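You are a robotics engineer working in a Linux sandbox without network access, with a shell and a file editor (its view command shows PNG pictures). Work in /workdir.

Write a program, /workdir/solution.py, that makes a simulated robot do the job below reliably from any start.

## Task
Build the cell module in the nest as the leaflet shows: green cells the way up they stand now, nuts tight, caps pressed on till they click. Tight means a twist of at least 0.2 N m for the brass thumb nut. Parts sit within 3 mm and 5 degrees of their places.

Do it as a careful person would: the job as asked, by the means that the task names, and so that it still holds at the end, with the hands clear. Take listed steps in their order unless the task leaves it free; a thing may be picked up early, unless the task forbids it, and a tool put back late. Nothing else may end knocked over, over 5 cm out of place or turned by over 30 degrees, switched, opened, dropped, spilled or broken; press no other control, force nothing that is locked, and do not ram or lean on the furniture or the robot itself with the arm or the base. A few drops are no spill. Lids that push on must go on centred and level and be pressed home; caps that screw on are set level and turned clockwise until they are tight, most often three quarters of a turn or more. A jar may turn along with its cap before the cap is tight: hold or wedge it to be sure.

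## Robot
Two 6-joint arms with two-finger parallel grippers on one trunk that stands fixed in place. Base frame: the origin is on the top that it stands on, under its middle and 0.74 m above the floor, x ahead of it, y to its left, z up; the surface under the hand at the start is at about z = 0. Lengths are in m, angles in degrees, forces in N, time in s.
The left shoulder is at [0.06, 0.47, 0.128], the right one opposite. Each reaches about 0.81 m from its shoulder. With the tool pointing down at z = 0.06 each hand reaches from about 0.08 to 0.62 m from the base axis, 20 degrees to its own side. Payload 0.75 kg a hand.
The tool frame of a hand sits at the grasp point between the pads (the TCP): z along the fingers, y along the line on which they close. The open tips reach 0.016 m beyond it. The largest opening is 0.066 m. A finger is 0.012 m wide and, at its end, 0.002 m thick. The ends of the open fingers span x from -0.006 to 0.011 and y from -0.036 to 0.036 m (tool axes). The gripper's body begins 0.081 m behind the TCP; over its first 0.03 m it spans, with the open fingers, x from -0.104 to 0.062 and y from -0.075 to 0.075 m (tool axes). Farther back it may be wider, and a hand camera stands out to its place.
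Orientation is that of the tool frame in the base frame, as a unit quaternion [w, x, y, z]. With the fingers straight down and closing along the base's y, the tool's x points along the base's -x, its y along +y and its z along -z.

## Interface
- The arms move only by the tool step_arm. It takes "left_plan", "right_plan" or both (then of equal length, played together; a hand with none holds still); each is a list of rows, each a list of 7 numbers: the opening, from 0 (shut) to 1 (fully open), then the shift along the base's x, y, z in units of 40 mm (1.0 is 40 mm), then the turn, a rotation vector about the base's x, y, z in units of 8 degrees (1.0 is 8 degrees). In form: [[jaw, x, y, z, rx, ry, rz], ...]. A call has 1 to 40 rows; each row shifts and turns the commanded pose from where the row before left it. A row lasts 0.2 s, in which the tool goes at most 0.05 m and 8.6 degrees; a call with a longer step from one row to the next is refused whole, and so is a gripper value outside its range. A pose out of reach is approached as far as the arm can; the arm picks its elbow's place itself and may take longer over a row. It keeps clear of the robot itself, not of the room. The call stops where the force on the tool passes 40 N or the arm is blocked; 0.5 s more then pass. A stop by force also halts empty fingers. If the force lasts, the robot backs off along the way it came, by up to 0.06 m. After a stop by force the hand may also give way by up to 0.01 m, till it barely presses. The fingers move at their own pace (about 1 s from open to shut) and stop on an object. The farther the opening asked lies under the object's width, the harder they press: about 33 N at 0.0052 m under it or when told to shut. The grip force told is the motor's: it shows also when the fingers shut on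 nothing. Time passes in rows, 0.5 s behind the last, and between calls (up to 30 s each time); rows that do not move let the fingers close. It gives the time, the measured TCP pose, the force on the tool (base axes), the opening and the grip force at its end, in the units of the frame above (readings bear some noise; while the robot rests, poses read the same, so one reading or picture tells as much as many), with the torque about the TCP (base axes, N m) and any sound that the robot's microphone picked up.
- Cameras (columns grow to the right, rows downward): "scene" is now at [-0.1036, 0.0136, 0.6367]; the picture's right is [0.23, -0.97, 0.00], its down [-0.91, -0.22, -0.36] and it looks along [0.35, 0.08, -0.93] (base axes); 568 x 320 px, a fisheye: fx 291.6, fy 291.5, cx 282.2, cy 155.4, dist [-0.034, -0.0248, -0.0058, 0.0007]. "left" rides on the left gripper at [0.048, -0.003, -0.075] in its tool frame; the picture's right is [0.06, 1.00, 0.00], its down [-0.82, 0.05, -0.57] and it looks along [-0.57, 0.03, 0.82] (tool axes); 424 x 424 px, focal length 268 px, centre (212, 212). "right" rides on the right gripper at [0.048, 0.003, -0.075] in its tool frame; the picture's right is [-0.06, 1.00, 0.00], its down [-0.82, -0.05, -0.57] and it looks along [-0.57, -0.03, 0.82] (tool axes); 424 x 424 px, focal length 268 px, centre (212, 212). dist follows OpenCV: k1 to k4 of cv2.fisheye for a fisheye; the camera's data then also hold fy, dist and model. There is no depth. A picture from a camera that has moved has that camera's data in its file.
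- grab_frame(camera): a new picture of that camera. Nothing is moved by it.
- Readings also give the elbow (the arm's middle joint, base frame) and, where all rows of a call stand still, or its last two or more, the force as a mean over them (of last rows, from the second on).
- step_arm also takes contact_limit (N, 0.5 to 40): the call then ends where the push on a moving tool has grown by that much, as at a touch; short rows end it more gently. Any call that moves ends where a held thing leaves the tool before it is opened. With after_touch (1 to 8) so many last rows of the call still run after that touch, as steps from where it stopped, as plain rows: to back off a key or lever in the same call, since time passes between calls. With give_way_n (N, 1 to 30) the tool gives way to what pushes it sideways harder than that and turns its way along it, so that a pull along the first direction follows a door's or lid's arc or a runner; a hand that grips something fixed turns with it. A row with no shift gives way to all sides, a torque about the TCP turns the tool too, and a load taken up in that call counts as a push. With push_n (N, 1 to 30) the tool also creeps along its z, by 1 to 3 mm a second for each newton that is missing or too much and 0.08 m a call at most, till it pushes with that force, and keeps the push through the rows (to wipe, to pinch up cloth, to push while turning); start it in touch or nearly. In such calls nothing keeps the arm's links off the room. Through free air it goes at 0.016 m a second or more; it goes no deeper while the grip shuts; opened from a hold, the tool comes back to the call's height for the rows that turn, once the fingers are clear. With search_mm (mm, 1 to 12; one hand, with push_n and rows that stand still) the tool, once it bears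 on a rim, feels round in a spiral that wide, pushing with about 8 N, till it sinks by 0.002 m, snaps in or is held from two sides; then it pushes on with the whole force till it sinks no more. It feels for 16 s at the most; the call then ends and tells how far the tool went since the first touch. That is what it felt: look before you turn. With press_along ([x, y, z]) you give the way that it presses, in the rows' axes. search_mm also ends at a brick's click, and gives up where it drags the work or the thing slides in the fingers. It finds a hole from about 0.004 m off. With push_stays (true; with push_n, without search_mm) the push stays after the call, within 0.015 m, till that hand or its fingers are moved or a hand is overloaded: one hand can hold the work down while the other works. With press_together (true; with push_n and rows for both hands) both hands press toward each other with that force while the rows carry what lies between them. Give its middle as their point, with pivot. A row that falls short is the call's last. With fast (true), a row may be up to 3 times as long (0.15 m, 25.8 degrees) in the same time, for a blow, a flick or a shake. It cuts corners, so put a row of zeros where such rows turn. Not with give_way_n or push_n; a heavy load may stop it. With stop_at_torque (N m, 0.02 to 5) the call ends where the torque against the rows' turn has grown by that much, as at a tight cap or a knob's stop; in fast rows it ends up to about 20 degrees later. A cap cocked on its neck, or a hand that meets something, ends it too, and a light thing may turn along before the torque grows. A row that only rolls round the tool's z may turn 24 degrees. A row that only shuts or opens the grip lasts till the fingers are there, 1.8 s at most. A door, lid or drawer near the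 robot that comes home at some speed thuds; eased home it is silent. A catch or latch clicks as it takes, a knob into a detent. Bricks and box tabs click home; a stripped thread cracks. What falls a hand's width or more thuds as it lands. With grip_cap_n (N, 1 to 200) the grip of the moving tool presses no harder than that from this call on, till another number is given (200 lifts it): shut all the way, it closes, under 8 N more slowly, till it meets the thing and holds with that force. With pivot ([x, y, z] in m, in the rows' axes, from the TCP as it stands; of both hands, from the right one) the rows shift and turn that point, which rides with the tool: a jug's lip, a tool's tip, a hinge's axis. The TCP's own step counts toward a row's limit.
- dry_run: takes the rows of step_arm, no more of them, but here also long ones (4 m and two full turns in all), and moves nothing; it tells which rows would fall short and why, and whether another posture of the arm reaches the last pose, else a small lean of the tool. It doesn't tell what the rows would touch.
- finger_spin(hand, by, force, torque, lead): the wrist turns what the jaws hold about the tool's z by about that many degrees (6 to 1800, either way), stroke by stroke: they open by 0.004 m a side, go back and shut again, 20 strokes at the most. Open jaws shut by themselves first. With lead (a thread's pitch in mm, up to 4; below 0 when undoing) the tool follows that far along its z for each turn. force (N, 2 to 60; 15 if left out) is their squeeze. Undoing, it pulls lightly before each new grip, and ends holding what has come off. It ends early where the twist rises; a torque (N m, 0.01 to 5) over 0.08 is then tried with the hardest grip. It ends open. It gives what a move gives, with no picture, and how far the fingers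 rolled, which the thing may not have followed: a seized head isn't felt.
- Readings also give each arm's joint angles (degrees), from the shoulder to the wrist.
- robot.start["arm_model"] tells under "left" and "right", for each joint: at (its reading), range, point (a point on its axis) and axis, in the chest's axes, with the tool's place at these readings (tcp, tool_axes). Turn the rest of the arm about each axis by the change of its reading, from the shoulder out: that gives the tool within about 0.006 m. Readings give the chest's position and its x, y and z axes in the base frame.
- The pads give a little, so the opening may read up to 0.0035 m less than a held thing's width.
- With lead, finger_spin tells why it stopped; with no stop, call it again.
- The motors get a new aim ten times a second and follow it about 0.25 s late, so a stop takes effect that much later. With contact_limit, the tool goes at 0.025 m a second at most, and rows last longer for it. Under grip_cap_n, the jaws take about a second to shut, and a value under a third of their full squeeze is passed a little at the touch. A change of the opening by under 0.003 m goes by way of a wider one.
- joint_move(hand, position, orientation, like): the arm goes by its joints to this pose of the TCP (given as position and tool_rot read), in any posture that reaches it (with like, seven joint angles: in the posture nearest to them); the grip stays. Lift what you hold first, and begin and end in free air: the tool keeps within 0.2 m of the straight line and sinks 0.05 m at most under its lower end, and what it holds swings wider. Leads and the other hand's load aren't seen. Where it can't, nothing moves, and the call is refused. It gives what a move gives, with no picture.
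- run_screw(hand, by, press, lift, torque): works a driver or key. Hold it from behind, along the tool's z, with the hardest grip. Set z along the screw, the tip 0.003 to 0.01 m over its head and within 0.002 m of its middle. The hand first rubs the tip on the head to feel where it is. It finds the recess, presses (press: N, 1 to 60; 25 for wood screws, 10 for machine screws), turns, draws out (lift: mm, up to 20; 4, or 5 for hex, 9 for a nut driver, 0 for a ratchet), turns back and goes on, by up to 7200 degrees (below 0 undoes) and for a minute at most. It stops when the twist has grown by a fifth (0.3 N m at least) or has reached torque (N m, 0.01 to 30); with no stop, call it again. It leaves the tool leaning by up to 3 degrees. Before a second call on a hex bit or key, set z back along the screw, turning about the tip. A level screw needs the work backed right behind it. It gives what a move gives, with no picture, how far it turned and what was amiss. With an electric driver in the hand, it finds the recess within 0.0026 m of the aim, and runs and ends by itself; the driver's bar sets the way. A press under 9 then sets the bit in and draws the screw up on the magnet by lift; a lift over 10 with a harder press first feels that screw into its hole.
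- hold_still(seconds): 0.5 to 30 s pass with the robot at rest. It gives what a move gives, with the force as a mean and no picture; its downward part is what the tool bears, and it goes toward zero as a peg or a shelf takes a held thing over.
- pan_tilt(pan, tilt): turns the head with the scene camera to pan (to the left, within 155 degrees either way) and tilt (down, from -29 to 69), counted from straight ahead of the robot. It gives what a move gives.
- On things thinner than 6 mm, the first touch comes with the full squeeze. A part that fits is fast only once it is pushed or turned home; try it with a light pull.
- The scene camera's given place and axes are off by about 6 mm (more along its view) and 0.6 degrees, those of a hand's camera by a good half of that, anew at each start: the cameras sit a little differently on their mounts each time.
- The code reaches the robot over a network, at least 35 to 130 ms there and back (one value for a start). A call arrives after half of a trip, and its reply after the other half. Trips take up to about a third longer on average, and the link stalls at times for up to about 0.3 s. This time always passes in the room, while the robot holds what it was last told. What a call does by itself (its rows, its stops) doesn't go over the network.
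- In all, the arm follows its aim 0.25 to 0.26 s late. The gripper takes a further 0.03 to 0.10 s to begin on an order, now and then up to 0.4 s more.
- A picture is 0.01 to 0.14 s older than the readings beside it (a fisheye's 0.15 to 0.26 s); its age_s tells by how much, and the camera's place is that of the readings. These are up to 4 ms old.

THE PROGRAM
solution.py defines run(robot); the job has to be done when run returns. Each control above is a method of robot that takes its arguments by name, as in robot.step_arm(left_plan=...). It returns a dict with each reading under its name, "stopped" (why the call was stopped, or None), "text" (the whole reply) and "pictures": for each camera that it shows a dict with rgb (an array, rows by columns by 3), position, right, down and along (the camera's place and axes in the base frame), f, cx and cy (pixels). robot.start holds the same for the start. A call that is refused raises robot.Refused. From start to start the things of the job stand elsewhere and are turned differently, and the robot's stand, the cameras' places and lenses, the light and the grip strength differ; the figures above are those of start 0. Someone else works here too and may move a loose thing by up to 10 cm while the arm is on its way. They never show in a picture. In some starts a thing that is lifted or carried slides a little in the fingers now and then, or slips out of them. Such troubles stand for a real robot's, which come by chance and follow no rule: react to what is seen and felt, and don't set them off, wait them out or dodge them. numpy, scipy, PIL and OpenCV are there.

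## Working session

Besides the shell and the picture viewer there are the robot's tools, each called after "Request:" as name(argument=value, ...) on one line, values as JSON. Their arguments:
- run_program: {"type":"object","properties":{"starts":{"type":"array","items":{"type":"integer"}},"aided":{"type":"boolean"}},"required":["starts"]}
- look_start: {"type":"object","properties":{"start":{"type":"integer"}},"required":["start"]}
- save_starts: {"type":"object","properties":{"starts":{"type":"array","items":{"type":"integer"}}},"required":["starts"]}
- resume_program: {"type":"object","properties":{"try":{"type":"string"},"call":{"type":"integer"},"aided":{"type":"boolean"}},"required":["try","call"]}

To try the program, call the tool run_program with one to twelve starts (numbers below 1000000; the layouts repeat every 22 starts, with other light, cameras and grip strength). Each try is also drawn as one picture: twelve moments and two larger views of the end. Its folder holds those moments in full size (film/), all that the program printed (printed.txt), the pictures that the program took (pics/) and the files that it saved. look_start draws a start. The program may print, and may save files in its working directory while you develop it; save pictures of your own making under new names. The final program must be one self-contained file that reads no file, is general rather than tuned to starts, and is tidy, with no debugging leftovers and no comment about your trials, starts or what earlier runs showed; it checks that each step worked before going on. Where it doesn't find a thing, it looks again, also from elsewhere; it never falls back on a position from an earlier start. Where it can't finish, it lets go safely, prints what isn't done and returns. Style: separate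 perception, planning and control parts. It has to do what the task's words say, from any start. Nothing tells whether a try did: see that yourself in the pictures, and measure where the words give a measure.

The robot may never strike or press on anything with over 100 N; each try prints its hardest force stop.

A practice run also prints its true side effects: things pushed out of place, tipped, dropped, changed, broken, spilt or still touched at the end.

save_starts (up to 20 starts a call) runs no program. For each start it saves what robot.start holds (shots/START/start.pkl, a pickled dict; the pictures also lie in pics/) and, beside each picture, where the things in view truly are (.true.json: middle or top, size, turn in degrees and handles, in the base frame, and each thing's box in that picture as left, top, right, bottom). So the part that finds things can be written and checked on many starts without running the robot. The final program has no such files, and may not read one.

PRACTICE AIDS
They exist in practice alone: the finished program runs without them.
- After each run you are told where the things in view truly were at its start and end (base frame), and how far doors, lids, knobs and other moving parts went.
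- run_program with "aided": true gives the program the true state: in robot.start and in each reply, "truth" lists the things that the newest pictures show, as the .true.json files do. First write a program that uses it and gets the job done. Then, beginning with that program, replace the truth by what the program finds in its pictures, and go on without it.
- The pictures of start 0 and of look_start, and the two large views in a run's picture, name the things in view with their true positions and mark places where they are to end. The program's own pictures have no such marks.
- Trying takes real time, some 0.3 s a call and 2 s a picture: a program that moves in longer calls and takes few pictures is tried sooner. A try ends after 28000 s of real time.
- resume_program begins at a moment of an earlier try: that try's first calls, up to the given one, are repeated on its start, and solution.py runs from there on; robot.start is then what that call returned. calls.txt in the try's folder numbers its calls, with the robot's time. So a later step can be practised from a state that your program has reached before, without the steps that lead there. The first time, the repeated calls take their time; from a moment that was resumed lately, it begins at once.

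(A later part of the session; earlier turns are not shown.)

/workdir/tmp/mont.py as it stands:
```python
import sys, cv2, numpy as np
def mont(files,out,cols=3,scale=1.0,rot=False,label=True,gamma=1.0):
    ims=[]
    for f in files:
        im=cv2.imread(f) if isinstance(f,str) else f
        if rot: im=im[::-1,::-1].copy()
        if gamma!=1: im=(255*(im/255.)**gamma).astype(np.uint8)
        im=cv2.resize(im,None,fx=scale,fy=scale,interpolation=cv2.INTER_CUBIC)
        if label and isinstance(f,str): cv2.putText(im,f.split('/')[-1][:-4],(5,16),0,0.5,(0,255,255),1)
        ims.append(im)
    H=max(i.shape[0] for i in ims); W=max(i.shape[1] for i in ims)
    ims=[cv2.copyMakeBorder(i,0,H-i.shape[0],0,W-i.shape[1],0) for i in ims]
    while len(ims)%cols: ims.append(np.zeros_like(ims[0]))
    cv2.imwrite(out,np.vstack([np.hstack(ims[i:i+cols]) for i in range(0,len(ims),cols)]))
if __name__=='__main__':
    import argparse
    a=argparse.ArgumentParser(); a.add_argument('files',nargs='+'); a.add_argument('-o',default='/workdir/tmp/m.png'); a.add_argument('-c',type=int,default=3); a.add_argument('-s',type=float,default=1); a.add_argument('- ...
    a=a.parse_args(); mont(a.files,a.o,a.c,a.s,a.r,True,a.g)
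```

Request:
run_program(starts=[5,6,14], aided=true)

```text
start 5: the program ran to its end; ended at 168 s after 179 calls; force stops 0; side effects: none; picture: runs/004_start5/film.png
truly, at the start (base frame, m): black cell carrier middle [0.112, -0.245, 0.042], turned -6.0 degrees; green battery cell middle [0.163, -0.067, 0.033], turned -161.0 degrees; green battery cell middle [0.078, 0.093, 0.033], turned -24.0 degrees; green battery cell middle [0.202, 0.383, 0.033], turned 102.0 degrees; green battery cell middle [0.279, 0.339, 0.033], turned -16.0 degrees; green battery cell middle [0.391, 0.19, 0.033], turned 14.0 degrees; green battery cell middle [0.406, 0.104, 0.033], turned -89.0 degrees; green battery cell middle [0.415, 0.263, 0.033], turned 15.0 degrees; green battery cell middle [0.434, 0.166, 0.033], turned 33.0 degrees; green battery cell middle [0.142, 0.34, 0.033], turned 72.0 degrees; green battery cell middle [0.035, 0.288, 0.033], turned -21.0 degrees; green battery cell middle [0.159, 0.086, 0.033], turned 150.0 degrees; green battery cell middle [0.127, 0.135, 0.033], turned 65.0 degrees; black top plate middle [0.278, -0.376, 0.009], turned -86.0 degrees; aluminium busbar middle [0.313, -0.314, 0.018], turned 123.0 degrees; copper busbar middle [0.438, -0.026, 0.011], turned -85.0 degrees
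truly, at the end (base frame, m): black cell carrier middle [0.112, -0.245, 0.042], turned -6.0 degrees; green battery cell middle [0.163, -0.067, 0.033], turned -161.0 degrees; green battery cell middle [0.078, 0.093, 0.033], turned -24.0 degrees; green battery cell middle [0.202, 0.383, 0.033], turned 102.0 degrees; green battery cell middle [0.279, 0.339, 0.033], turned -16.0 degrees; green battery cell middle [0.391, 0.19, 0.033], turned 14.0 degrees; green battery cell middle [0.406, 0.104, 0.033], turned -89.0 degrees; green battery cell middle [0.415, 0.263, 0.033], turned 15.0 degrees; green battery cell middle [0.434, 0.166, 0.033], turned 33.0 degrees; green battery cell middle [0.142, 0.34, 0.033], turned 72.0 degrees; green battery cell middle [0.035, 0.288, 0.033], turned -21.0 degrees; green battery cell middle [0.159, 0.086, 0.033], turned 150.0 degrees; green battery cell middle [0.127, 0.135, 0.033], turned 65.0 degrees; black top plate middle [0.278, -0.376, 0.009], turned -86.0 degrees; aluminium busbar middle [0.313, -0.314, 0.018], turned 123.0 degrees; copper busbar middle [0.438, -0.026, 0.011], turned -85.0 degrees
84  -0.0707  0.1445] err [-1.  -1.  -0.1] [-0.31  0.1  -0.06] None [8.7, 14.2, 1.4] 103.0 0.66
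move left [ 0.23   -0.0158  0.2006] err [  0.1  -2.3 -11. ] [ 1.1   0.49 -0.04] None [7.6, -23.1, 6.0] 108.0 0.52
move left [0.1738 0.0124 0.1594] err [0.6 1.9 0.5] [0.56 0.09 0.02] None [3.3, -15.8, 1.3] 110.2 1.32
move left [0.2837 0.1286 0.2317] err [-1.3 -0.7  5.5] [-0.2  -0.06  0.08] None [10.6, -10.2, 4.0] 112.9 0.69
move left [0.3047 0.0018 0.1961] err [ -0.2  -1.5 -10.2] [ 1.29  0.15 -0.26] None [7.8, -20.3, 3.7] 115.6 0.6
move left [0.2971 0.1208 0.2552] err [-2.3  2.2  1.9] [0.35 0.22 0.34] None [10.2, -10.7, 5.9] 118.6 0.61
move left [0.253  0.0816 0.1442] err [0.3 0.9 1.1] [ 0.32 -0.4  -0.11] None [4.3, -10.4, 1.1] 121.0 0.5
move left [0.2678 0.0341 0.2307] err [  1.5  -2.6 -10.1] [1.19 0.69 0.2 ] None [12.3, -20.7, 7.3] 124.2 0.98
move left [0.2601 0.0552 0.2623] err [-0.6  1.7  0.7] [ 0.44  0.25 -0.36] None [3.6, -13.6, 4.5] 127.6 0.47
move left [0.2426 0.0232 0.196 ] err [ -0.5  -2.6 -10.5] [1.43 0.79 0.26] None [9.1, -20.6, 4.9] 131.1 0.92
move left [ 0.2248 -0.036   0.1846] err [  1.2  -1.5 -12.4] [1.44 0.3  0.04] None [7.9, -24.2, 4.7] 133.1 0.48
move left [ 0.2394 -0.0043  0.1635] err [-1.2 -0.7  0.4] [ 0.4   0.65 -0.33] None [9.1, -21.0, 4.3] 135.1 0.57
move left [0.3036 0.081  0.1634] err [ 1.1  0.5 -0.3] [0.33 0.19 0.13] None [7.1, -12.1, 1.2] 139.0 1.27
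move left [0.2886 0.0911 0.2623] err [ 2.5 -4.  -8.3] [1.06 0.86 0.36] None [11.3, -16.2, 8.1] 141.9 0.52
move left [0.2157 0.1049 0.2257] err [-1.2 -0.1 -0. ] [ 0.37 -0.12 -0.01] None [4.8, -11.9, 4.4] 144.2 0.47
move left [0.3081 0.0359 0.1732] err [ 1.1 -1.3 -5.4] [0.62 0.53 0.09] None [8.9, -11.0, 3.5] 146.6 0.95
move left [0.3043 0.0351 0.249 ] err [ 0.5 -0.4  5.7] [-0.56 -0.47 -0.35] None [7.5, -15.4, 5.0] 150.3 0.52
move left [0.2728 0.0454 0.2118] err [ 0.5 -2.1 -9.8] [0.97 0.18 0.2 ] None [8.7, -20.5, 5.8] 153.4 0.5
move left [ 0.2259 -0.0023  0.1539] err [  1.   -0.7 -12.5] [ 1.2  -0.03  0.18] None [6.8, -24.1, 3.5] 155.6 0.54
move left [0.2474 0.0732 0.2256] err [-1.4 -0.8  1. ] [ 0.22  0.48 -0.16] None [7.7, -15.1, 5.5] 157.6 0.51
move left [0.3024 0.0257 0.1733] err [ 1.3 -1.9 -2.1] [ 0.23  0.08 -0.05] None [2.9, -9.4, 3.7] 160.6 0.52
move left [0.2165 0.1348 0.1995] err [0.9 0.1 0.2] [0.15 0.23 0.19] None [3.7, -9.2, 3.5] 163.8 1.1
move left [0.3148 0.1493 0.2313] err [ 2.9 -1.4  0.7] [-0.13  0.37 -0.08] None [5.8, -4.8, 4.3] 166.1 0.47
t1 1797876951.3047998 160.94704508781433

start 6: the program ran to its end; ended at 170 s after 179 calls; force stops 0; side effects: none; picture: runs/004_start6/film.png
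truly, at the start (base frame, m): black cell carrier middle [0.216, -0.25, 0.042], turned 24.0 degrees; green battery cell middle [0.364, 0.425, 0.033], turned 90.0 degrees; green battery cell middle [0.222, 0.184, 0.033], turned 57.0 degrees; green battery cell middle [0.15, 0.247, 0.033], turned -33.0 degrees; green battery cell middle [0.157, -0.064, 0.033], turned -71.0 degrees; green battery cell middle [0.295, 0.139, 0.033], turned 151.0 degrees; green battery cell middle [0.481, 0.148, 0.033], turned -77.0 degrees; green battery cell middle [0.21, 0.038, 0.033], turned 53.0 degrees; green battery cell middle [0.239, 0.374, 0.033], turned 19.0 degrees; green battery cell middle [0.265, 0.426, 0.033], turned -141.0 degrees; green battery cell middle [0.223, 0.322, 0.033], turned -60.0 degrees; green battery cell middle [0.425, 0.158, 0.033], turned -172.0 degrees; green battery cell middle [0.477, -0.08, 0.033], turned 136.0 degrees; black top plate middle [0.414, -0.302, 0.009], turned -115.0 degrees; aluminium busbar middle [0.388, -0.199, 0.016], turned -34.0 degrees; copper busbar middle [0.481, 0.299, 0.011], turned 45.0 degrees
truly, at the end (base frame, m): black cell carrier middle [0.216, -0.25, 0.042], turned 24.0 degrees; green battery cell middle [0.364, 0.425, 0.033], turned 90.0 degrees; green battery cell middle [0.222, 0.184, 0.033], turned 57.0 degrees; green battery cell middle [0.15, 0.247, 0.033], turned -33.0 degrees; green battery cell middle [0.157, -0.064, 0.033], turned -71.0 degrees; green battery cell middle [0.295, 0.139, 0.033], turned 151.0 degrees; green battery cell middle [0.481, 0.148, 0.033], turned -77.0 degrees; green battery cell middle [0.21, 0.038, 0.033], turned 53.0 degrees; green battery cell middle [0.239, 0.374, 0.033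], turned 19.0 degrees; green battery cell middle [0.265, 0.426, 0.033], turned -141.0 degrees; green battery cell middle [0.223, 0.322, 0.033], turned -60.0 degrees; green battery cell middle [0.425, 0.158, 0.033], turned -172.0 degrees; green battery cell middle [0.477, -0.08, 0.033], turned 136.0 degrees; black top plate middle [0.414, -0.302, 0.009], turned -115.0 degrees; aluminium busbar middle [0.388, -0.199, 0.016], turned -34.0 degrees; copper busbar middle [0.481, 0.299, 0.011], turned 45.0 degrees
 [-0.9 -0.2  0.1] [-0.21  0.02  0.35] None [9.9, 13.1, 1.3] 104.1 0.61
move left [ 0.23   -0.0158  0.2006] err [ -0.3  -1.5 -12.4] [ 1.44  0.48 -0.05] None [8.8, -23.4, 5.1] 109.2 0.53
move left [0.1738 0.0124 0.1594] err [-0.2  0.7  1. ] [-0.12  0.03 -0.17] None [3.0, -16.8, 1.3] 111.5 1.14
move left [0.2837 0.1286 0.2317] err [-0.2 -0.3  2.5] [ 0.01 -0.1  -0.31] None [9.7, -11.7, 2.8] 114.2 0.54
move left [0.3047 0.0018 0.1961] err [  2.   -3.3 -13. ] [ 1.35  0.52 -0.27] None [8.3, -20.1, 4.7] 117.0 0.5
move left [0.2971 0.1208 0.2552] err [-2.9  1.7  1.2] [0.45 0.44 0.42] None [10.2, -12.2, 5.4] 119.9 0.51
move left [0.253  0.0816 0.1442] err [ 0.   0.5 -0. ] [ 0.26 -0.14 -0.06] None [4.2, -11.9, 0.6] 122.5 0.56
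move left [0.2678 0.0341 0.2307] err [  0.8  -3.  -10.2] [1.77 0.9  0.12] None [12.2, -21.2, 6.6] 125.8 1.01
move left [0.2601 0.0552 0.2623] err [-0.3 -0.4  1.2] [ 0.46 -0.12 -0.57] None [3.4, -14.4, 3.7] 129.2 0.51
move left [0.2426 0.0232 0.196 ] err [  1.3  -1.7 -10.8] [ 1.52  1.03 -0.09] None [9.8, -19.1, 4.2] 132.8 1.23
move left [ 0.2248 -0.036   0.1846] err [  0.4  -1.2 -12.9] [1.23 0.15 0.15] None [4.5, -17.2, 2.0] 135.1 0.66
move left [ 0.2394 -0.0043  0.1635] err [-0.2  1.6  1.2] [ 0.62  0.28 -0.11] None [9.8, -22.3, 4.2] 137.4 0.57
move left [0.3036 0.081  0.1634] err [-1.1  0.4 -0.4] [0.33 0.18 0.02] None [6.4, -11.7, 0.4] 141.2 0.98
move left [0.2886 0.0911 0.2623] err [ 1.8 -2.9 -8.7] [1.09 1.11 0.21] None [12.3, -17.0, 8.7] 144.0 0.5
move left [0.2157 0.1049 0.2257] err [ 1.   0.1 -0.6] [ 0.24 -0.29 -0.11] None [4.7, -11.4, 3.1] 146.4 0.63
move left [0.3081 0.0359 0.1732] err [-0.9 -1.8 -4.8] [ 0.18  0.82 -0.24] None [8.1, -9.4, 3.9] 148.8 0.79
move left [0.3043 0.0351 0.249 ] err [ 0.8 -0.8  4.9] [-0.28 -0.39 -0.54] None [6.5, -15.8, 5.5] 152.6 0.52
move left [0.2728 0.0454 0.2118] err [  0.9  -1.9 -10.3] [1.42 0.42 0.24] None [9.4, -19.9, 5.7] 155.7 0.5
move left [ 0.2259 -0.0023  0.1539] err [  0.3  -0.8 -12.7] [ 1.76  0.18 -0.12] None [6.6, -25.1, 3.8] 157.9 0.57
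move left [0.2474 0.0732 0.2256] err [-1.   0.8  0.5] [ 0.07  0.18 -0.05] None [7.7, -14.6, 3.8] 160.0 0.46
move left [0.3024 0.0257 0.1733] err [ 0.4 -2.4 -6.4] [ 0.72  0.16 -0.34] None [5.8, -12.3, 3.3] 163.1 0.62
move left [0.2165 0.1348 0.1995] err [-0.5  0.6  0.5] [ 0.02 -0.08  0.34] None [4.9, -8.4, 2.5] 166.3 1.07
move left [0.3148 0.1493 0.2313] err [ 0.5 -0.7  1.9] [ 0.18  0.36 -0.27] None [2.0, -2.3, 4.2] 168.7 0.54
t1 1797876954.9300752 160.41593050956726

start 14: the program ran to its end; ended at 166 s after 179 calls; force stops 0; side effects: none; picture: runs/004_start14/film.png
truly, at the start (base frame, m): black cell carrier middle [0.218, -0.272, 0.042], turned 0.0 degrees; green battery cell middle [0.528, 0.127, 0.033], turned -135.0 degrees; green battery cell middle [0.498, 0.21, 0.033], turned 102.0 degrees; green battery cell middle [0.106, 0.248, 0.033], turned -152.0 degrees; green battery cell middle [0.198, 0.24, 0.033], turned -129.0 degrees; green battery cell middle [0.092, 0.293, 0.033], turned -140.0 degrees; green battery cell middle [0.454, 0.216, 0.033], turned 18.0 degrees; green battery cell middle [0.166, 0.047, 0.033], turned 101.0 degrees; green battery cell middle [0.45, 0.284, 0.033], turned -80.0 degrees; green battery cell middle [0.214, 0.299, 0.033], turned -108.0 degrees; green battery cell middle [0.2, 0.128, 0.033], turned 45.0 degrees; green battery cell middle [0.389, 0.357, 0.033], turned 21.0 degrees; green battery cell middle [0.484, -0.015, 0.033], turned 7.0 degrees; black top plate middle [0.367, -0.263, 0.009], turned -86.0 degrees; aluminium busbar middle [0.441, -0.204, 0.011], turned 93.0 degrees; copper busbar middle [0.425, 0.074, 0.02], turned -17.0 degrees
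truly, at the end (base frame, m): black cell carrier middle [0.218, -0.272, 0.042], turned 0.0 degrees; green battery cell middle [0.528, 0.127, 0.033], turned -135.0 degrees; green battery cell middle [0.498, 0.21, 0.033], turned 102.0 degrees; green battery cell middle [0.106, 0.248, 0.033], turned -152.0 degrees; green battery cell middle [0.198, 0.24, 0.033], turned -129.0 degrees; green battery cell middle [0.092, 0.293, 0.033], turned -140.0 degrees; green battery cell middle [0.454, 0.216, 0.033], turned 18.0 degrees; green battery cell middle [0.166, 0.047, 0.033], turned 101.0 degrees; green battery cell middle [0.45, 0.284, 0.033], turned -80.0 degrees; green battery cell middle [0.214, 0.299, 0.033], turned -108.0 degrees; green battery cell middle [0.2, 0.128, 0.033], turned 45.0 degrees; green battery cell middle [0.389, 0.357, 0.033], turned 21.0 degrees; green battery cell middle [0.484, -0.015, 0.033], turned 7.0 degrees; black top plate middle [0.367, -0.263, 0.009], turned -86.0 degrees; aluminium busbar middle [0.441, -0.204, 0.011], turned 93.0 degrees; copper busbar middle [0.425, 0.074, 0.02], turned -17.0 degrees
0.0707  0.1445] err [-1.4  0.   0.2] [-0.04  0.04  0.5 ] None [6.2, 14.0, 1.4] 102.2 0.55
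move left [ 0.23   -0.0158  0.2006] err [  0.   -3.1 -12.2] [1.11 0.61 0.19] None [8.7, -23.7, 7.2] 107.2 1.27
move left [0.1738 0.0124 0.1594] err [1.6 1.8 0.7] [ 0.19 -0.35 -0.03] None [3.3, -15.9, 2.4] 109.4 0.51
move left [0.2837 0.1286 0.2317] err [ 0.5 -0.7  5.5] [-0.87 -0.03 -0.34] None [9.9, -11.4, 4.3] 112.0 0.53
move left [0.3047 0.0018 0.1961] err [  2.   -2.3 -10.3] [ 1.03  0.35 -0.32] None [8.3, -20.7, 3.4] 114.8 0.71
move left [0.2971 0.1208 0.2552] err [-1.2  0.7  0.6] [0.12 0.3  0.21] None [10.2, -12.6, 5.9] 117.7 0.52
move left [0.253  0.0816 0.1442] err [0.  0.8 1.4] [ 0.24 -0.1  -0.48] None [4.2, -9.2, 0.9] 120.1 1.04
move left [0.2678 0.0341 0.2307] err [ -0.4   0.6 -10.8] [1.89 1.02 0.1 ] None [11.8, -19.1, 7.0] 123.3 0.46
move left [0.2601 0.0552 0.2623] err [-0.1  1.2  0.9] [ 0.53 -0.3  -0.17] None [3.7, -14.3, 5.3] 126.7 1.17
move left [0.2426 0.0232 0.196 ] err [ 0.9 -1.8 -9. ] [0.97 0.44 0.29] None [8.6, -20.8, 4.5] 130.1 0.6
move left [ 0.2248 -0.036   0.1846] err [  1.4  -0.9 -11.3] [1.44 0.19 0.52] None [6.6, -24.5, 5.0] 132.2 0.55
move left [ 0.2394 -0.0043  0.1635] err [-1.9  0.4  1.3] [ 0.02  0.21 -0.43] None [7.7, -19.7, 3.4] 134.2 1.19
move left [0.3036 0.081  0.1634] err [0.1 0.5 0.5] [ 0.27 -0.08 -0.07] None [7.2, -12.3, 2.2] 137.9 0.46
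move left [0.2886 0.0911 0.2623] err [ 1.3 -3.5 -6.7] [0.87 0.58 0.37] None [10.9, -17.8, 7.7] 140.7 0.51
move left [0.2157 0.1049 0.2257] err [ 1.5  1.8 -0.9] [ 0.17 -0.12  0.46] None [4.7, -10.7, 3.4] 143.0 0.57
move left [0.3081 0.0359 0.1732] err [ 0.2 -0.6 -4.1] [0.67 0.55 0.33] None [7.8, -11.3, 3.4] 145.2 0.48
move left [0.3043 0.0351 0.249 ] err [ 0.1 -1.   1.5] [ 0.3  -0.09 -0.31] None [7.2, -15.0, 5.5] 148.8 0.46
move left [0.2728 0.0454 0.2118] err [ 0.4 -3.4 -8.7] [ 1.09  0.56 -0.17] None [9.9, -21.6, 5.7] 151.8 0.4
move left [ 0.2259 -0.0023  0.1539] err [  1.5  -0.7 -11.4] [1.09 0.02 0.07] None [6.7, -24.8, 3.1] 153.9 0.47
move left [0.2474 0.0732 0.2256] err [-0.8  0.8  0.4] [ 0.21  0.23 -0.41] None [6.9, -14.8, 5.3] 156.0 0.52
move left [0.3024 0.0257 0.1733] err [ 0.9 -2.2 -3.4] [ 0.29  0.22 -0.62] None [5.2, -11.5, 3.3] 159.0 1.15
move left [0.2165 0.1348 0.1995] err [ 0.4  0.1 -0.6] [-0.08 -0.05  0.22] None [3.1, -10.0, 3.2] 162.1 0.49
move left [0.3148 0.1493 0.2313] err [ 1.9 -1.5  1.7] [ 0.26  0.12 -0.25] None [5.1, -4.4, 4.5] 164.5 0.46
t1 1797876949.7762635 162.10864996910095
```

```bash
cd /workdir; ls runs; grep -h '^t[01]' runs/*/printed.txt; cat runs/*_start5/printed.txt
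```

```text
002_start1
003_start0
004_start14
004_start5
004_start6
t0 1797876787.667614
t1 1797876949.7762635 162.10864996910095
t0 1797876790.3577552
t1 1797876951.3047998 160.94704508781433
t0 1797876794.5141454
t1 1797876954.9300752 160.41593050956726
t0 1797876790.3577552
move left [0.25 0.42 0.28] err [4.4 0.3 1.2] [-0.23 -0.69 -0.11] None [4.6, -2.4, 4.1] 1.6 1.01
move right [ 0.3  -0.15  0.2 ] err [ 0.2  1.9 -1.6] [-0.23  0.34 -0.23] None [7.0, 10.0, 2.9] 2.7 0.81
start [ 300.2 -148.1  198.4] [-0.23  0.34 -0.23] [7.0, 10.0, 2.9] [53.2, 8.5, 0.0, 84.8, 0.2, 87.0, 53.3] 2.7
zero [ 299.2 -148.9  198.1] [-0.11  0.23 -0.23] [5.8, 8.8, 3.1] [53.2, 8.2, 0.0, 85.4, 0.2, 86.6, 53.3] 3.5
zero [ 299.2 -148.9  198.1] [-0.11  0.23 -0.23] [5.4, 8.0, 1.8] [53.2, 8.2, 0.0, 85.4, 0.2, 86.6, 53.3] 4.3
zero [ 299.2 -149.   198.2] [ 0.    0.23 -0.23] [4.5, 7.8, 1.4] [53.2, 8.2, 0.0, 85.4, 0.2, 86.6, 53.3] 5.1
ax0 1 [ 299.2 -149.   198.3] [ 0.    0.23 -0.11] [2.1, 3.9, -1.6] [53.2, 8.2, 0.0, 85.4, 0.2, 86.6, 53.2] 5.8
ax0 1 [ 300.5 -150.1  198.4] [ 0.    0.23 -0.11] [-0.1, -1.0, -5.2] [53.0, 8.1, 0.0, 85.4, 0.2, 86.6, 53.0] 6.6
ax0 1 [ 300.6 -150.2  198.6] [ 0.    0.23 -0.11] [-0.4, 0.0, -3.9] [52.9, 8.1, 0.0, 85.4, 0.2, 86.6, 52.9] 7.4
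ax0 1 [ 301.8 -150.6  198.9] [ 0.    0.23 -0.11] [-1.5, -2.7, -3.9] [52.8, 8.1, 0.0, 85.3, 0.2, 86.6, 52.8] 8.2
ax0 1 [ 302.9 -150.2  200.5] [0.34 0.   0.  ] [-4.3, -4.3, -5.0] [52.7, 8.1, 0.0, 85.0, 0.2, 86.6, 52.7] 8.9
ax0 -1 [ 303.  -150.2  200.6] [0.34 0.   0.  ] [1.1, 1.6, 0.4] [52.7, 8.1, 0.0, 85.0, 0.2, 86.6, 52.7] 9.7
ax0 -1 [ 303.  -150.2  200.6] [0.34 0.   0.  ] [2.9, 2.8, 0.4] [52.7, 8.1, 0.0, 85.0, 0.2, 86.6, 52.7] 10.5
ax0 -1 [ 302.8 -150.   200.6] [0.34 0.   0.  ] [3.0, 2.8, -0.4] [52.7, 8.1, 0.0, 85.0, 0.2, 86.6, 52.7] 11.2
ax0 -1 [ 302.7 -150.   200.7] [0.34 0.   0.  ] [1.9, 2.2, -0.2] [52.7, 8.1, 0.0, 85.0, 0.2, 86.6, 52.7] 12.0
ax0 -1 [ 301.3 -149.1  200.8] [ 0.34  0.   -0.11] [5.4, 7.2, 2.3] [53.0, 8.1, 0.0, 85.0, 0.2, 86.6, 53.0] 12.8
ax1 1 [ 300.8 -148.8  200.8] [ 0.34  0.   -0.11] [2.4, 1.9, -1.6] [53.0, 8.1, 0.0, 85.0, 0.2, 86.6, 53.0] 13.7
ax1 1 [ 300.8 -148.8  200.9] [ 0.34  0.   -0.11] [1.9, 1.9, 0.2] [53.0, 8.1, 0.0, 85.0, 0.2, 86.6, 53.0] 14.5
ax1 1 [ 300.2 -148.3  200.9] [ 0.34 -0.11 -0.11] [-1.8, -3.5, -4.5] [53.2, 8.1, 0.0, 85.0, 0.2, 86.7, 53.2] 15.3
ax1 1 [ 300.2 -148.2  201. ] [ 0.34 -0.11 -0.11] [-2.4, -4.4, -4.3] [53.2, 8.1, 0.0, 85.0, 0.2, 86.7, 53.2] 16.0
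ax1 1 [ 300.4 -147.4  202.8] [ 0.46 -0.23 -0.11] [-4.8, -7.8, -4.8] [53.2, 8.1, 0.0, 84.7, 0.2, 86.8, 53.3] 16.8
ax1 -1 [ 300.4 -147.3  203.1] [ 0.46 -0.23 -0.11] [-3.1, -5.2, -3.1] [53.2, 8.1, 0.0, 84.6, 0.2, 86.9, 53.3] 17.6
ax1 -1 [ 300.4 -147.2  203.1] [ 0.46 -0.23 -0.11] [-1.0, -0.5, -1.3] [53.2, 8.1, 0.0, 84.6, 0.2, 86.9, 53.3] 18.3
ax1 -1 [ 300.6 -147.4  203.1] [ 0.46 -0.23 -0.11] [5.1, 6.1, 3.0] [53.2, 8.1, 0.0, 84.6, 0.2, 86.9, 53.2] 19.1
ax1 -1 [ 300.5 -148.7  201.5] [ 0.34  0.   -0.11] [4.5, 7.9, 4.0] [53.1, 8.1, 0.0, 84.9, 0.2, 86.8, 53.1] 19.9
ax1 -1 [ 300.8 -148.7  200.5] [ 0.34  0.   -0.11] [5.5, 8.5, 3.8] [53.1, 8.0, 0.0, 85.1, 0.2, 86.6, 53.1] 20.6
ax2 1 [ 300.7 -148.9  200.4] [ 0.34  0.   -0.11] [6.0, 9.1, 3.2] [53.1, 8.0, 0.0, 85.2, 0.2, 86.6, 53.1] 21.4
ax2 1 [ 300.7 -148.9  200.4] [ 0.34  0.   -0.11] [5.3, 6.8, 1.3] [53.1, 8.0, 0.0, 85.2, 0.2, 86.6, 53.1] 22.2
ax2 1 [ 300.5 -149.2  200.5] [ 0.23  0.   -0.11] [4.0, 5.2, -0.3] [53.1, 8.0, 0.0, 85.2, 0.2, 86.7, 53.1] 22.9
ax2 1 [ 299.5 -150.3  200.4] [-0.11  0.34 -0.11] [1.9, 2.5, -4.4] [53.1, 8.0, 0.0, 85.2, 0.2, 87.1, 53.1] 23.8
ax2 1 [ 299.1 -150.8  200.6] [-0.23  0.34 -0.11] [2.0, 2.4, -4.4] [53.1, 8.0, 0.0, 85.2, 0.2, 87.3, 53.1] 24.5
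ax2 -1 [ 299.2 -150.8  200.9] [-0.23  0.34 -0.11] [1.3, 2.1, -5.2] [53.1, 8.0, 0.0, 85.1, 0.2, 87.3, 53.1] 25.3
ax2 -1 [ 299.3 -150.6  201.4] [-0.11  0.34 -0.11] [1.6, 3.1, -3.5] [53.1, 7.9, 0.0, 85.1, 0.2, 87.3, 53.1] 26.1
ax2 -1 [ 299.4 -150.6  201.6] [-0.11  0.34 -0.11] [3.4, 3.9, 0.1] [53.1, 7.9, 0.0, 85.1, 0.2, 87.2, 53.1] 26.9
ax2 -1 [ 299.6 -150.1  200.9] [ 0.11  0.11 -0.11] [7.3, 9.1, 3.4] [53.1, 7.9, 0.0, 85.2, 0.2, 86.9, 53.1] 27.6
ax2 -1 [ 299.6 -150.2  199.7] [ 0.11  0.11 -0.11] [6.8, 9.2, 3.6] [53.1, 7.9, 0.0, 85.5, 0.2, 86.7, 53.1] 28.4
rx 1 [ 299.7 -149.8  197.9] [0.57 0.23 0.  ] [7.1, 11.7, 2.9] [52.9, 7.8, 0.0, 86.0, 0.6, 85.9, 52.9] 29.3
rx 1 [ 299.8 -150.4  198.3] [1.6  0.34 0.  ] [7.9, 10.8, 2.2] [52.5, 7.2, 0.0, 86.7, 1.2, 85.1, 52.5] 30.0
rx 1 [ 299.7 -149.2  198.7] [2.75 0.11 0.  ] [8.0, 10.8, 3.7] [52.3, 6.7, 0.0, 87.3, 1.8, 84.0, 52.1] 30.8
rx 1 [ 300.1 -149.1  198.4] [ 3.55  0.34 -0.11] [8.1, 11.0, 2.7] [51.9, 6.3, 0.0, 87.9, 2.6, 83.2, 51.7] 31.6
rx -1 [ 300.8 -150.6  198.6] [ 3.21  0.23 -0.11] [2.5, 2.7, -2.1] [51.9, 6.3, 0.0, 87.9, 2.2, 83.4, 51.8] 32.4
rx -1 [ 299.4 -152.3  199.5] [ 2.41  0.11 -0.11] [-3.0, -3.9, -5.4] [52.2, 6.3, 0.0, 87.7, 1.6, 84.2, 52.2] 33.1
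rx -1 [ 298.  -151.9  203.8] [ 1.6  -0.34 -0.11] [-6.0, -8.9, -5.3] [52.8, 6.4, 0.0, 86.7, 0.8, 85.4, 52.8] 33.9
rx -1 [ 298.4 -152.4  203.9] [ 0.8  -0.23 -0.11] [-6.3, -7.9, -4.5] [52.9, 6.9, 0.0, 86.0, 0.3, 86.4, 53.0] 34.7
hold [ 298.6 -152.3  204.3] [ 0.8  -0.23 -0.11] [-4.9, -8.3, -3.8] [52.9, 6.9, 0.0, 85.9, 0.3, 86.5, 53.0] 37.2
zero10 [ 298.7 -152.1  204.5] [ 0.8  -0.23 -0.11] [-4.3, -6.1, -2.4] [53.0, 6.9, 0.0, 85.9, 0.3, 86.5, 53.0] 39.8
move right [ 0.2334 -0.0943  0.2464] err [0.7 1.8 4.7] [ 0.47 -0.3   0.38] None [6.6, 10.2, 3.9] 41.6 0.65
move right [ 0.3072 -0.0414  0.2058] err [  0.8   2.7 -13. ] [-0.95  0.83  0.06] None [11.3, 16.6, 2.5] 44.8 0.69
move right [ 0.3342 -0.0885  0.1551] err [-0.7 -0.8  0. ] [ 0.23 -0.19  0.34] None [11.4, 12.9, 1.9] 47.0 0.5
move right [ 0.2808 -0.0498  0.2202] err [-0.7 -0.6 -0.3] [-0.36  0.16  0.75] None [3.9, 12.0, 3.1] 49.3 0.76
move right [ 0.1612 -0.0554  0.2461] err [-0.8  1.7  4.6] [0.42 0.4  0.01] None [3.8, 12.7, 4.2] 53.1 1.43
move right [ 0.3259 -0.0621  0.1703] err [  0.7   2.2 -12.6] [-1.02  1.02  0.24] None [15.3, 20.2, 4.1] 55.7 0.54
move right [ 0.1789 -0.0823  0.2166] err [ 0.6 -0.2 -0.4] [-0.19 -0.2   0.27] None [2.7, 12.7, 4.2] 58.3 1.31
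move right [ 0.3263 -0.035   0.2009] err [ 1.8  2.7 -1.3] [-0.4   0.27  0.04] None [4.2, 9.5, 4.5] 62.1 0.5
move right [ 0.3318 -0.1245  0.2122] err [-1.2  0.7  2.4] [-0.07  0.04 -0.29] None [13.0, 12.6, 3.2] 65.0 1.31
move right [0.2122 0.0055 0.1549] err [0.8 1.4 1.1] [-0.03 -0.03 -0.22] None [1.3, 6.7, 3.4] 68.1 0.48
move right [ 0.2695 -0.0651  0.1876] err [-0.8 -1.6  0.8] [-0.45  0.44  0.34] None [6.3, 15.5, 3.1] 70.8 1.1
move right [0.2895 0.0287 0.1491] err [  1.3  -0.6 -13.5] [-1.5   0.39  0.19] None [8.2, 25.3, 3.0] 73.6 0.64
move right [ 0.1928 -0.071   0.2506] err [-2.1 -1.9  1.2] [-0.61  0.05  0.18] None [3.5, 15.8, 5.8] 76.4 1.57
move right [ 0.1729 -0.0405  0.2179] err [ 0.1 -0.8  0.4] [-0.07 -0.08 -0.05] None [3.4, 13.5, 3.1] 78.9 0.62
move right [ 0.1983 -0.0612  0.2285] err [-0.3  1.2  4.8] [ 0.36 -0.07  0.36] None [3.3, 12.6, 3.9] 80.8 0.82
move right [ 0.2851 -0.0176  0.1648] err [0.6 1.1 3.2] [ 0.18 -0.01  0.11] None [0.8, 0.5, 4.8] 84.6 0.43
move right [ 0.3047 -0.1418  0.2394] err [0.  1.2 4.7] [0.24 0.13 0.11] None [10.5, 11.4, 4.8] 87.4 0.85
move right [ 0.2122 -0.055   0.1798] err [1.9 3.4 2.5] [ 0.76 -0.33 -0.14] None [-0.3, 2.6, 4.0] 89.9 0.59
move right [0.1621 0.0223 0.2291] err [ 0.5  2.4 -8.5] [-1.6   0.26 -0.48] None [3.2, 20.2, 5.9] 92.7 1.39
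move right [ 0.3418 -0.0509  0.2319] err [  1.    1.2 -10.6] [-1.33  0.97  0.15] None [11.3, 17.3, 5.6] 97.1 0.46
move right [ 0.2486 -0.0212  0.1914] err [  1.4   1.5 -10. ] [-1.21  0.5  -0.12] None [6.6, 17.6, 4.3] 100.5 0.52
move right [ 0.284  -0.0707  0.1445] err [-1.  -1.  -0.1] [-0.31  0.1  -0.06] None [8.7, 14.2, 1.4] 103.0 0.66
move left [ 0.23   -0.0158  0.2006] err [  0.1  -2.3 -11. ] [ 1.1   0.49 -0.04] None [7.6, -23.1, 6.0] 108.0 0.52
move left [0.1738 0.0124 0.1594] err [0.6 1.9 0.5] [0.56 0.09 0.02] None [3.3, -15.8, 1.3] 110.2 1.32
move left [0.2837 0.1286 0.2317] err [-1.3 -0.7  5.5] [-0.2  -0.06  0.08] None [10.6, -10.2, 4.0] 112.9 0.69
move left [0.3047 0.0018 0.1961] err [ -0.2  -1.5 -10.2] [ 1.29  0.15 -0.26] None [7.8, -20.3, 3.7] 115.6 0.6
move left [0.2971 0.1208 0.2552] err [-2.3  2.2  1.9] [0.35 0.22 0.34] None [10.2, -10.7, 5.9] 118.6 0.61
move left [0.253  0.0816 0.1442] err [0.3 0.9 1.1] [ 0.32 -0.4  -0.11] None [4.3, -10.4, 1.1] 121.0 0.5
move left [0.2678 0.0341 0.2307] err [  1.5  -2.6 -10.1] [1.19 0.69 0.2 ] None [12.3, -20.7, 7.3] 124.2 0.98
move left [0.2601 0.0552 0.2623] err [-0.6  1.7  0.7] [ 0.44  0.25 -0.36] None [3.6, -13.6, 4.5] 127.6 0.47
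move left [0.2426 0.0232 0.196 ] err [ -0.5  -2.6 -10.5] [1.43 0.79 0.26] None [9.1, -20.6, 4.9] 131.1 0.92
move left [ 0.2248 -0.036   0.1846] err [  1.2  -1.5 -12.4] [1.44 0.3  0.04] None [7.9, -24.2, 4.7] 133.1 0.48
move left [ 0.2394 -0.0043  0.1635] err [-1.2 -0.7  0.4] [ 0.4   0.65 -0.33] None [9.1, -21.0, 4.3] 135.1 0.57
move left [0.3036 0.081  0.1634] err [ 1.1  0.5 -0.3] [0.33 0.19 0.13] None [7.1, -12.1, 1.2] 139.0 1.27
move left [0.2886 0.0911 0.2623] err [ 2.5 -4.  -8.3] [1.06 0.86 0.36] None [11.3, -16.2, 8.1] 141.9 0.52
move left [0.2157 0.1049 0.2257] err [-1.2 -0.1 -0. ] [ 0.37 -0.12 -0.01] None [4.8, -11.9, 4.4] 144.2 0.47
move left [0.3081 0.0359 0.1732] err [ 1.1 -1.3 -5.4] [0.62 0.53 0.09] None [8.9, -11.0, 3.5] 146.6 0.95
move left [0.3043 0.0351 0.249 ] err [ 0.5 -0.4  5.7] [-0.56 -0.47 -0.35] None [7.5, -15.4, 5.0] 150.3 0.52
move left [0.2728 0.0454 0.2118] err [ 0.5 -2.1 -9.8] [0.97 0.18 0.2 ] None [8.7, -20.5, 5.8] 153.4 0.5
move left [ 0.2259 -0.0023  0.1539] err [  1.   -0.7 -12.5] [ 1.2  -0.03  0.18] None [6.8, -24.1, 3.5] 155.6 0.54
move left [0.2474 0.0732 0.2256] err [-1.4 -0.8  1. ] [ 0.22  0.48 -0.16] None [7.7, -15.1, 5.5] 157.6 0.51
move left [0.3024 0.0257 0.1733] err [ 1.3 -1.9 -2.1] [ 0.23  0.08 -0.05] None [2.9, -9.4, 3.7] 160.6 0.52
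move left [0.2165 0.1348 0.1995] err [0.9 0.1 0.2] [0.15 0.23 0.19] None [3.7, -9.2, 3.5] 163.8 1.1
move left [0.3148 0.1493 0.2313] err [ 2.9 -1.4  0.7] [-0.13  0.37 -0.08] None [5.8, -4.8, 4.3] 166.1 0.47
t1 1797876951.3047998 160.94704508781433
```

```bash
cd /workdir && ls runs/004_start5 && python3 tmp/mont.py $(ls runs/004_start5/pics/*right.png | sed -n 2,13p) -c 4 -r
```

```text
calls.txt
film
film.png
log.pkl
pics
printed.txt
solution.py
```

View /workdir/tmp/m.png

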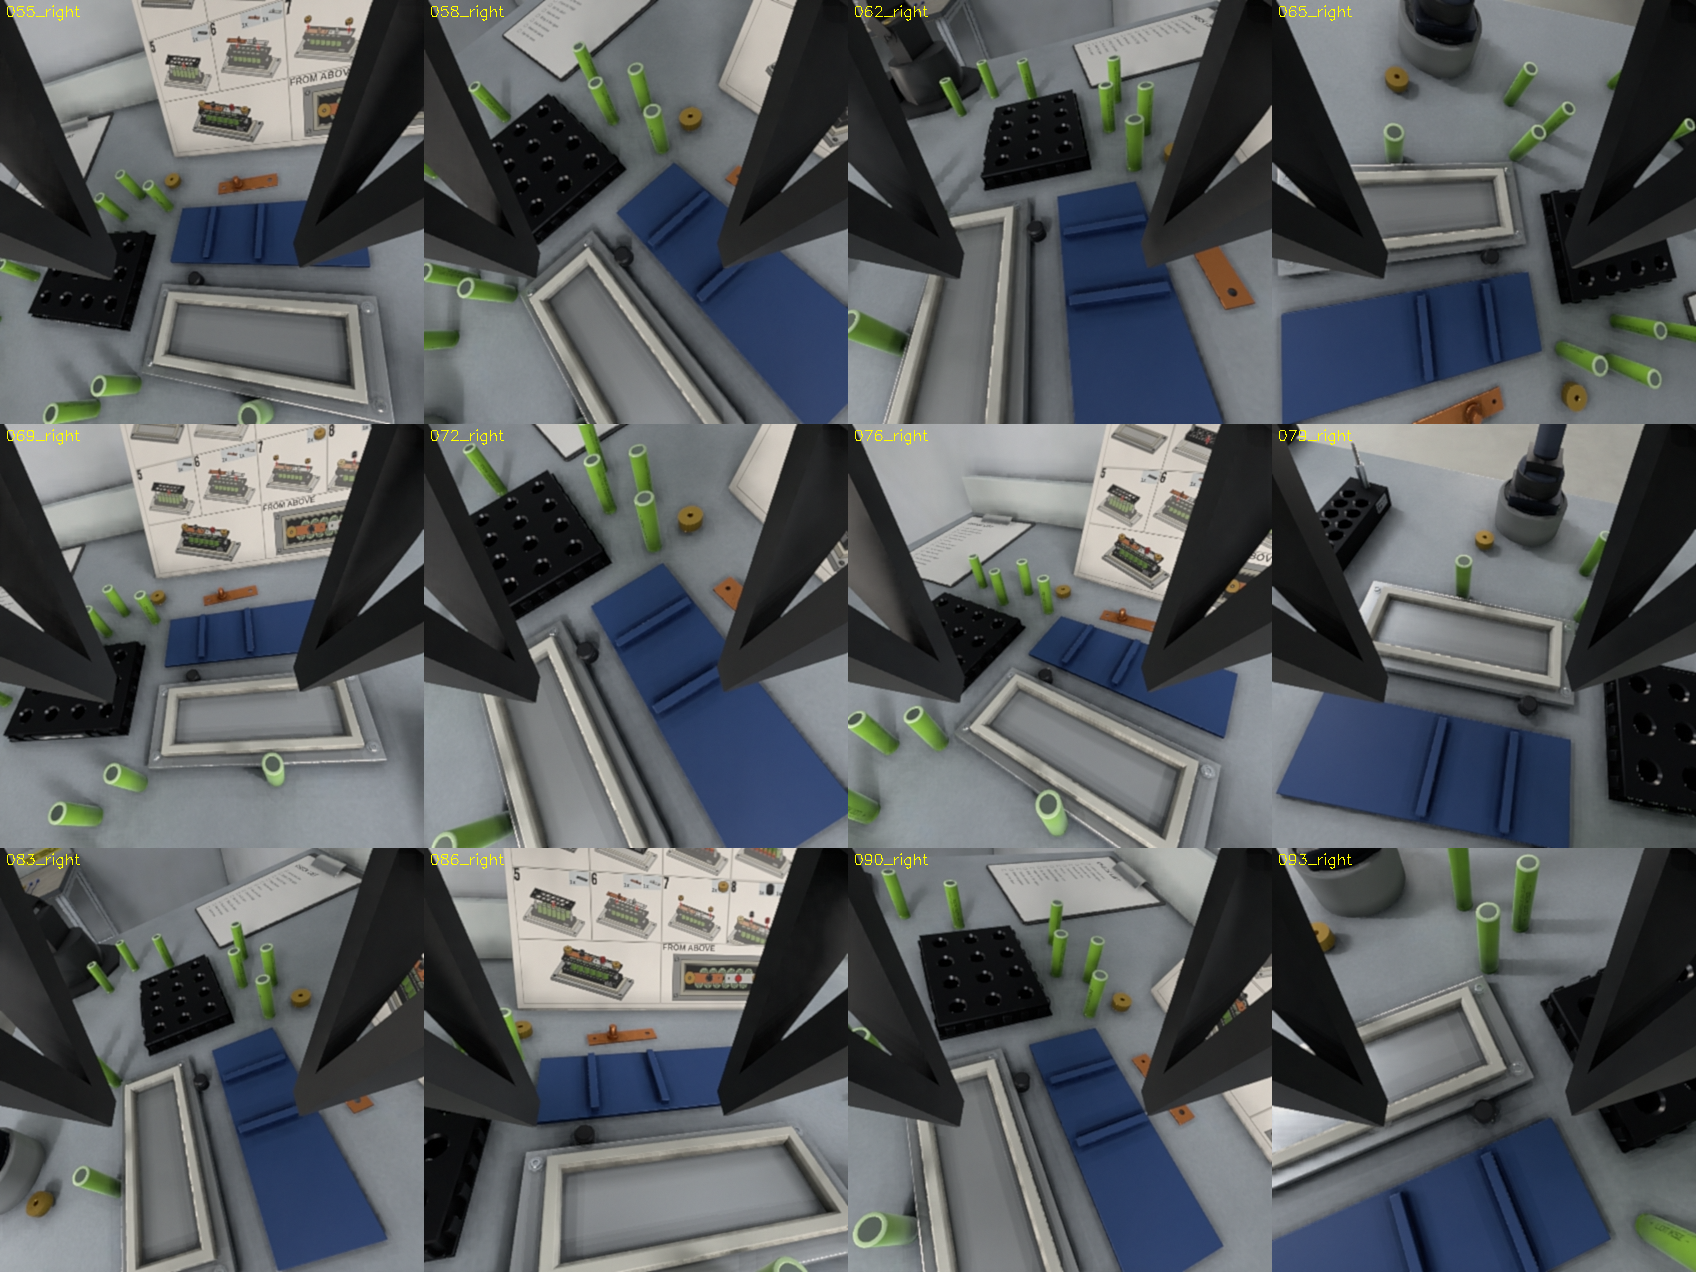

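```bash
cd /workdir && python3 - <<'EOF'
import cv2, numpy as np, pickle, sys
sys.path.insert(0,'tmp')
from mont import mont
ims=[]
for s in (5,6,14):
    L=pickle.load(open(f'runs/004_start{s}/log.pkl','rb'))
    for i in (11,33):
        im=L[i]['pic']['rgb'][::-1,::-1,::-1]
        ims.append(im)
    print(L[11]['pic']['age_s'],L[11]['truth'][:2] if isinstance(L[11]['truth'],list) else L[11]['truth'])
mont(ims,'tmp/m.png',3,1.45)
EOF
```

```text
0.031 [{'name': 'black cell carrier', 'centre': [0.112, -0.245, 0.042], 'size': [0.19, 0.058, 0.084], 'yaw': -6.0, 'tilt': 0, 'foot_top_z': [0.0, 0.085]}, {'name': 'green battery cell', 'centre': [0.163, -0.067, 0.033], 'size': [0.018, 0.018, 0.065], 'yaw': -161.0, 'tilt': 0, 'foot_top_z': [0.0, 0.065]}]
0.126 [{'name': 'black cell carrier', 'centre': [0.216, -0.25, 0.042], 'size': [0.19, 0.058, 0.084], 'yaw': 24.0, 'tilt': 0, 'foot_top_z': [0.0, 0.085]}, {'name': 'green battery cell', 'centre': [0.364, 0.425, 0.033], 'size': [0.018, 0.018, 0.065], 'yaw': 90.0, 'tilt': 0, 'foot_top_z': [0.0, 0.065]}]
0.039 [{'name': 'black cell carrier', 'centre': [0.218, -0.272, 0.042], 'size': [0.19, 0.058, 0.084], 'yaw': 0.0, 'tilt': 0, 'foot_top_z': [0.0, 0.085]}, {'name': 'green battery cell', 'centre': [0.528, 0.127, 0.033], 'size': [0.018, 0.018, 0.065], 'yaw': -135.0, 'tilt': 0, 'foot_top_z': [0.0, 0.065]}]
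```

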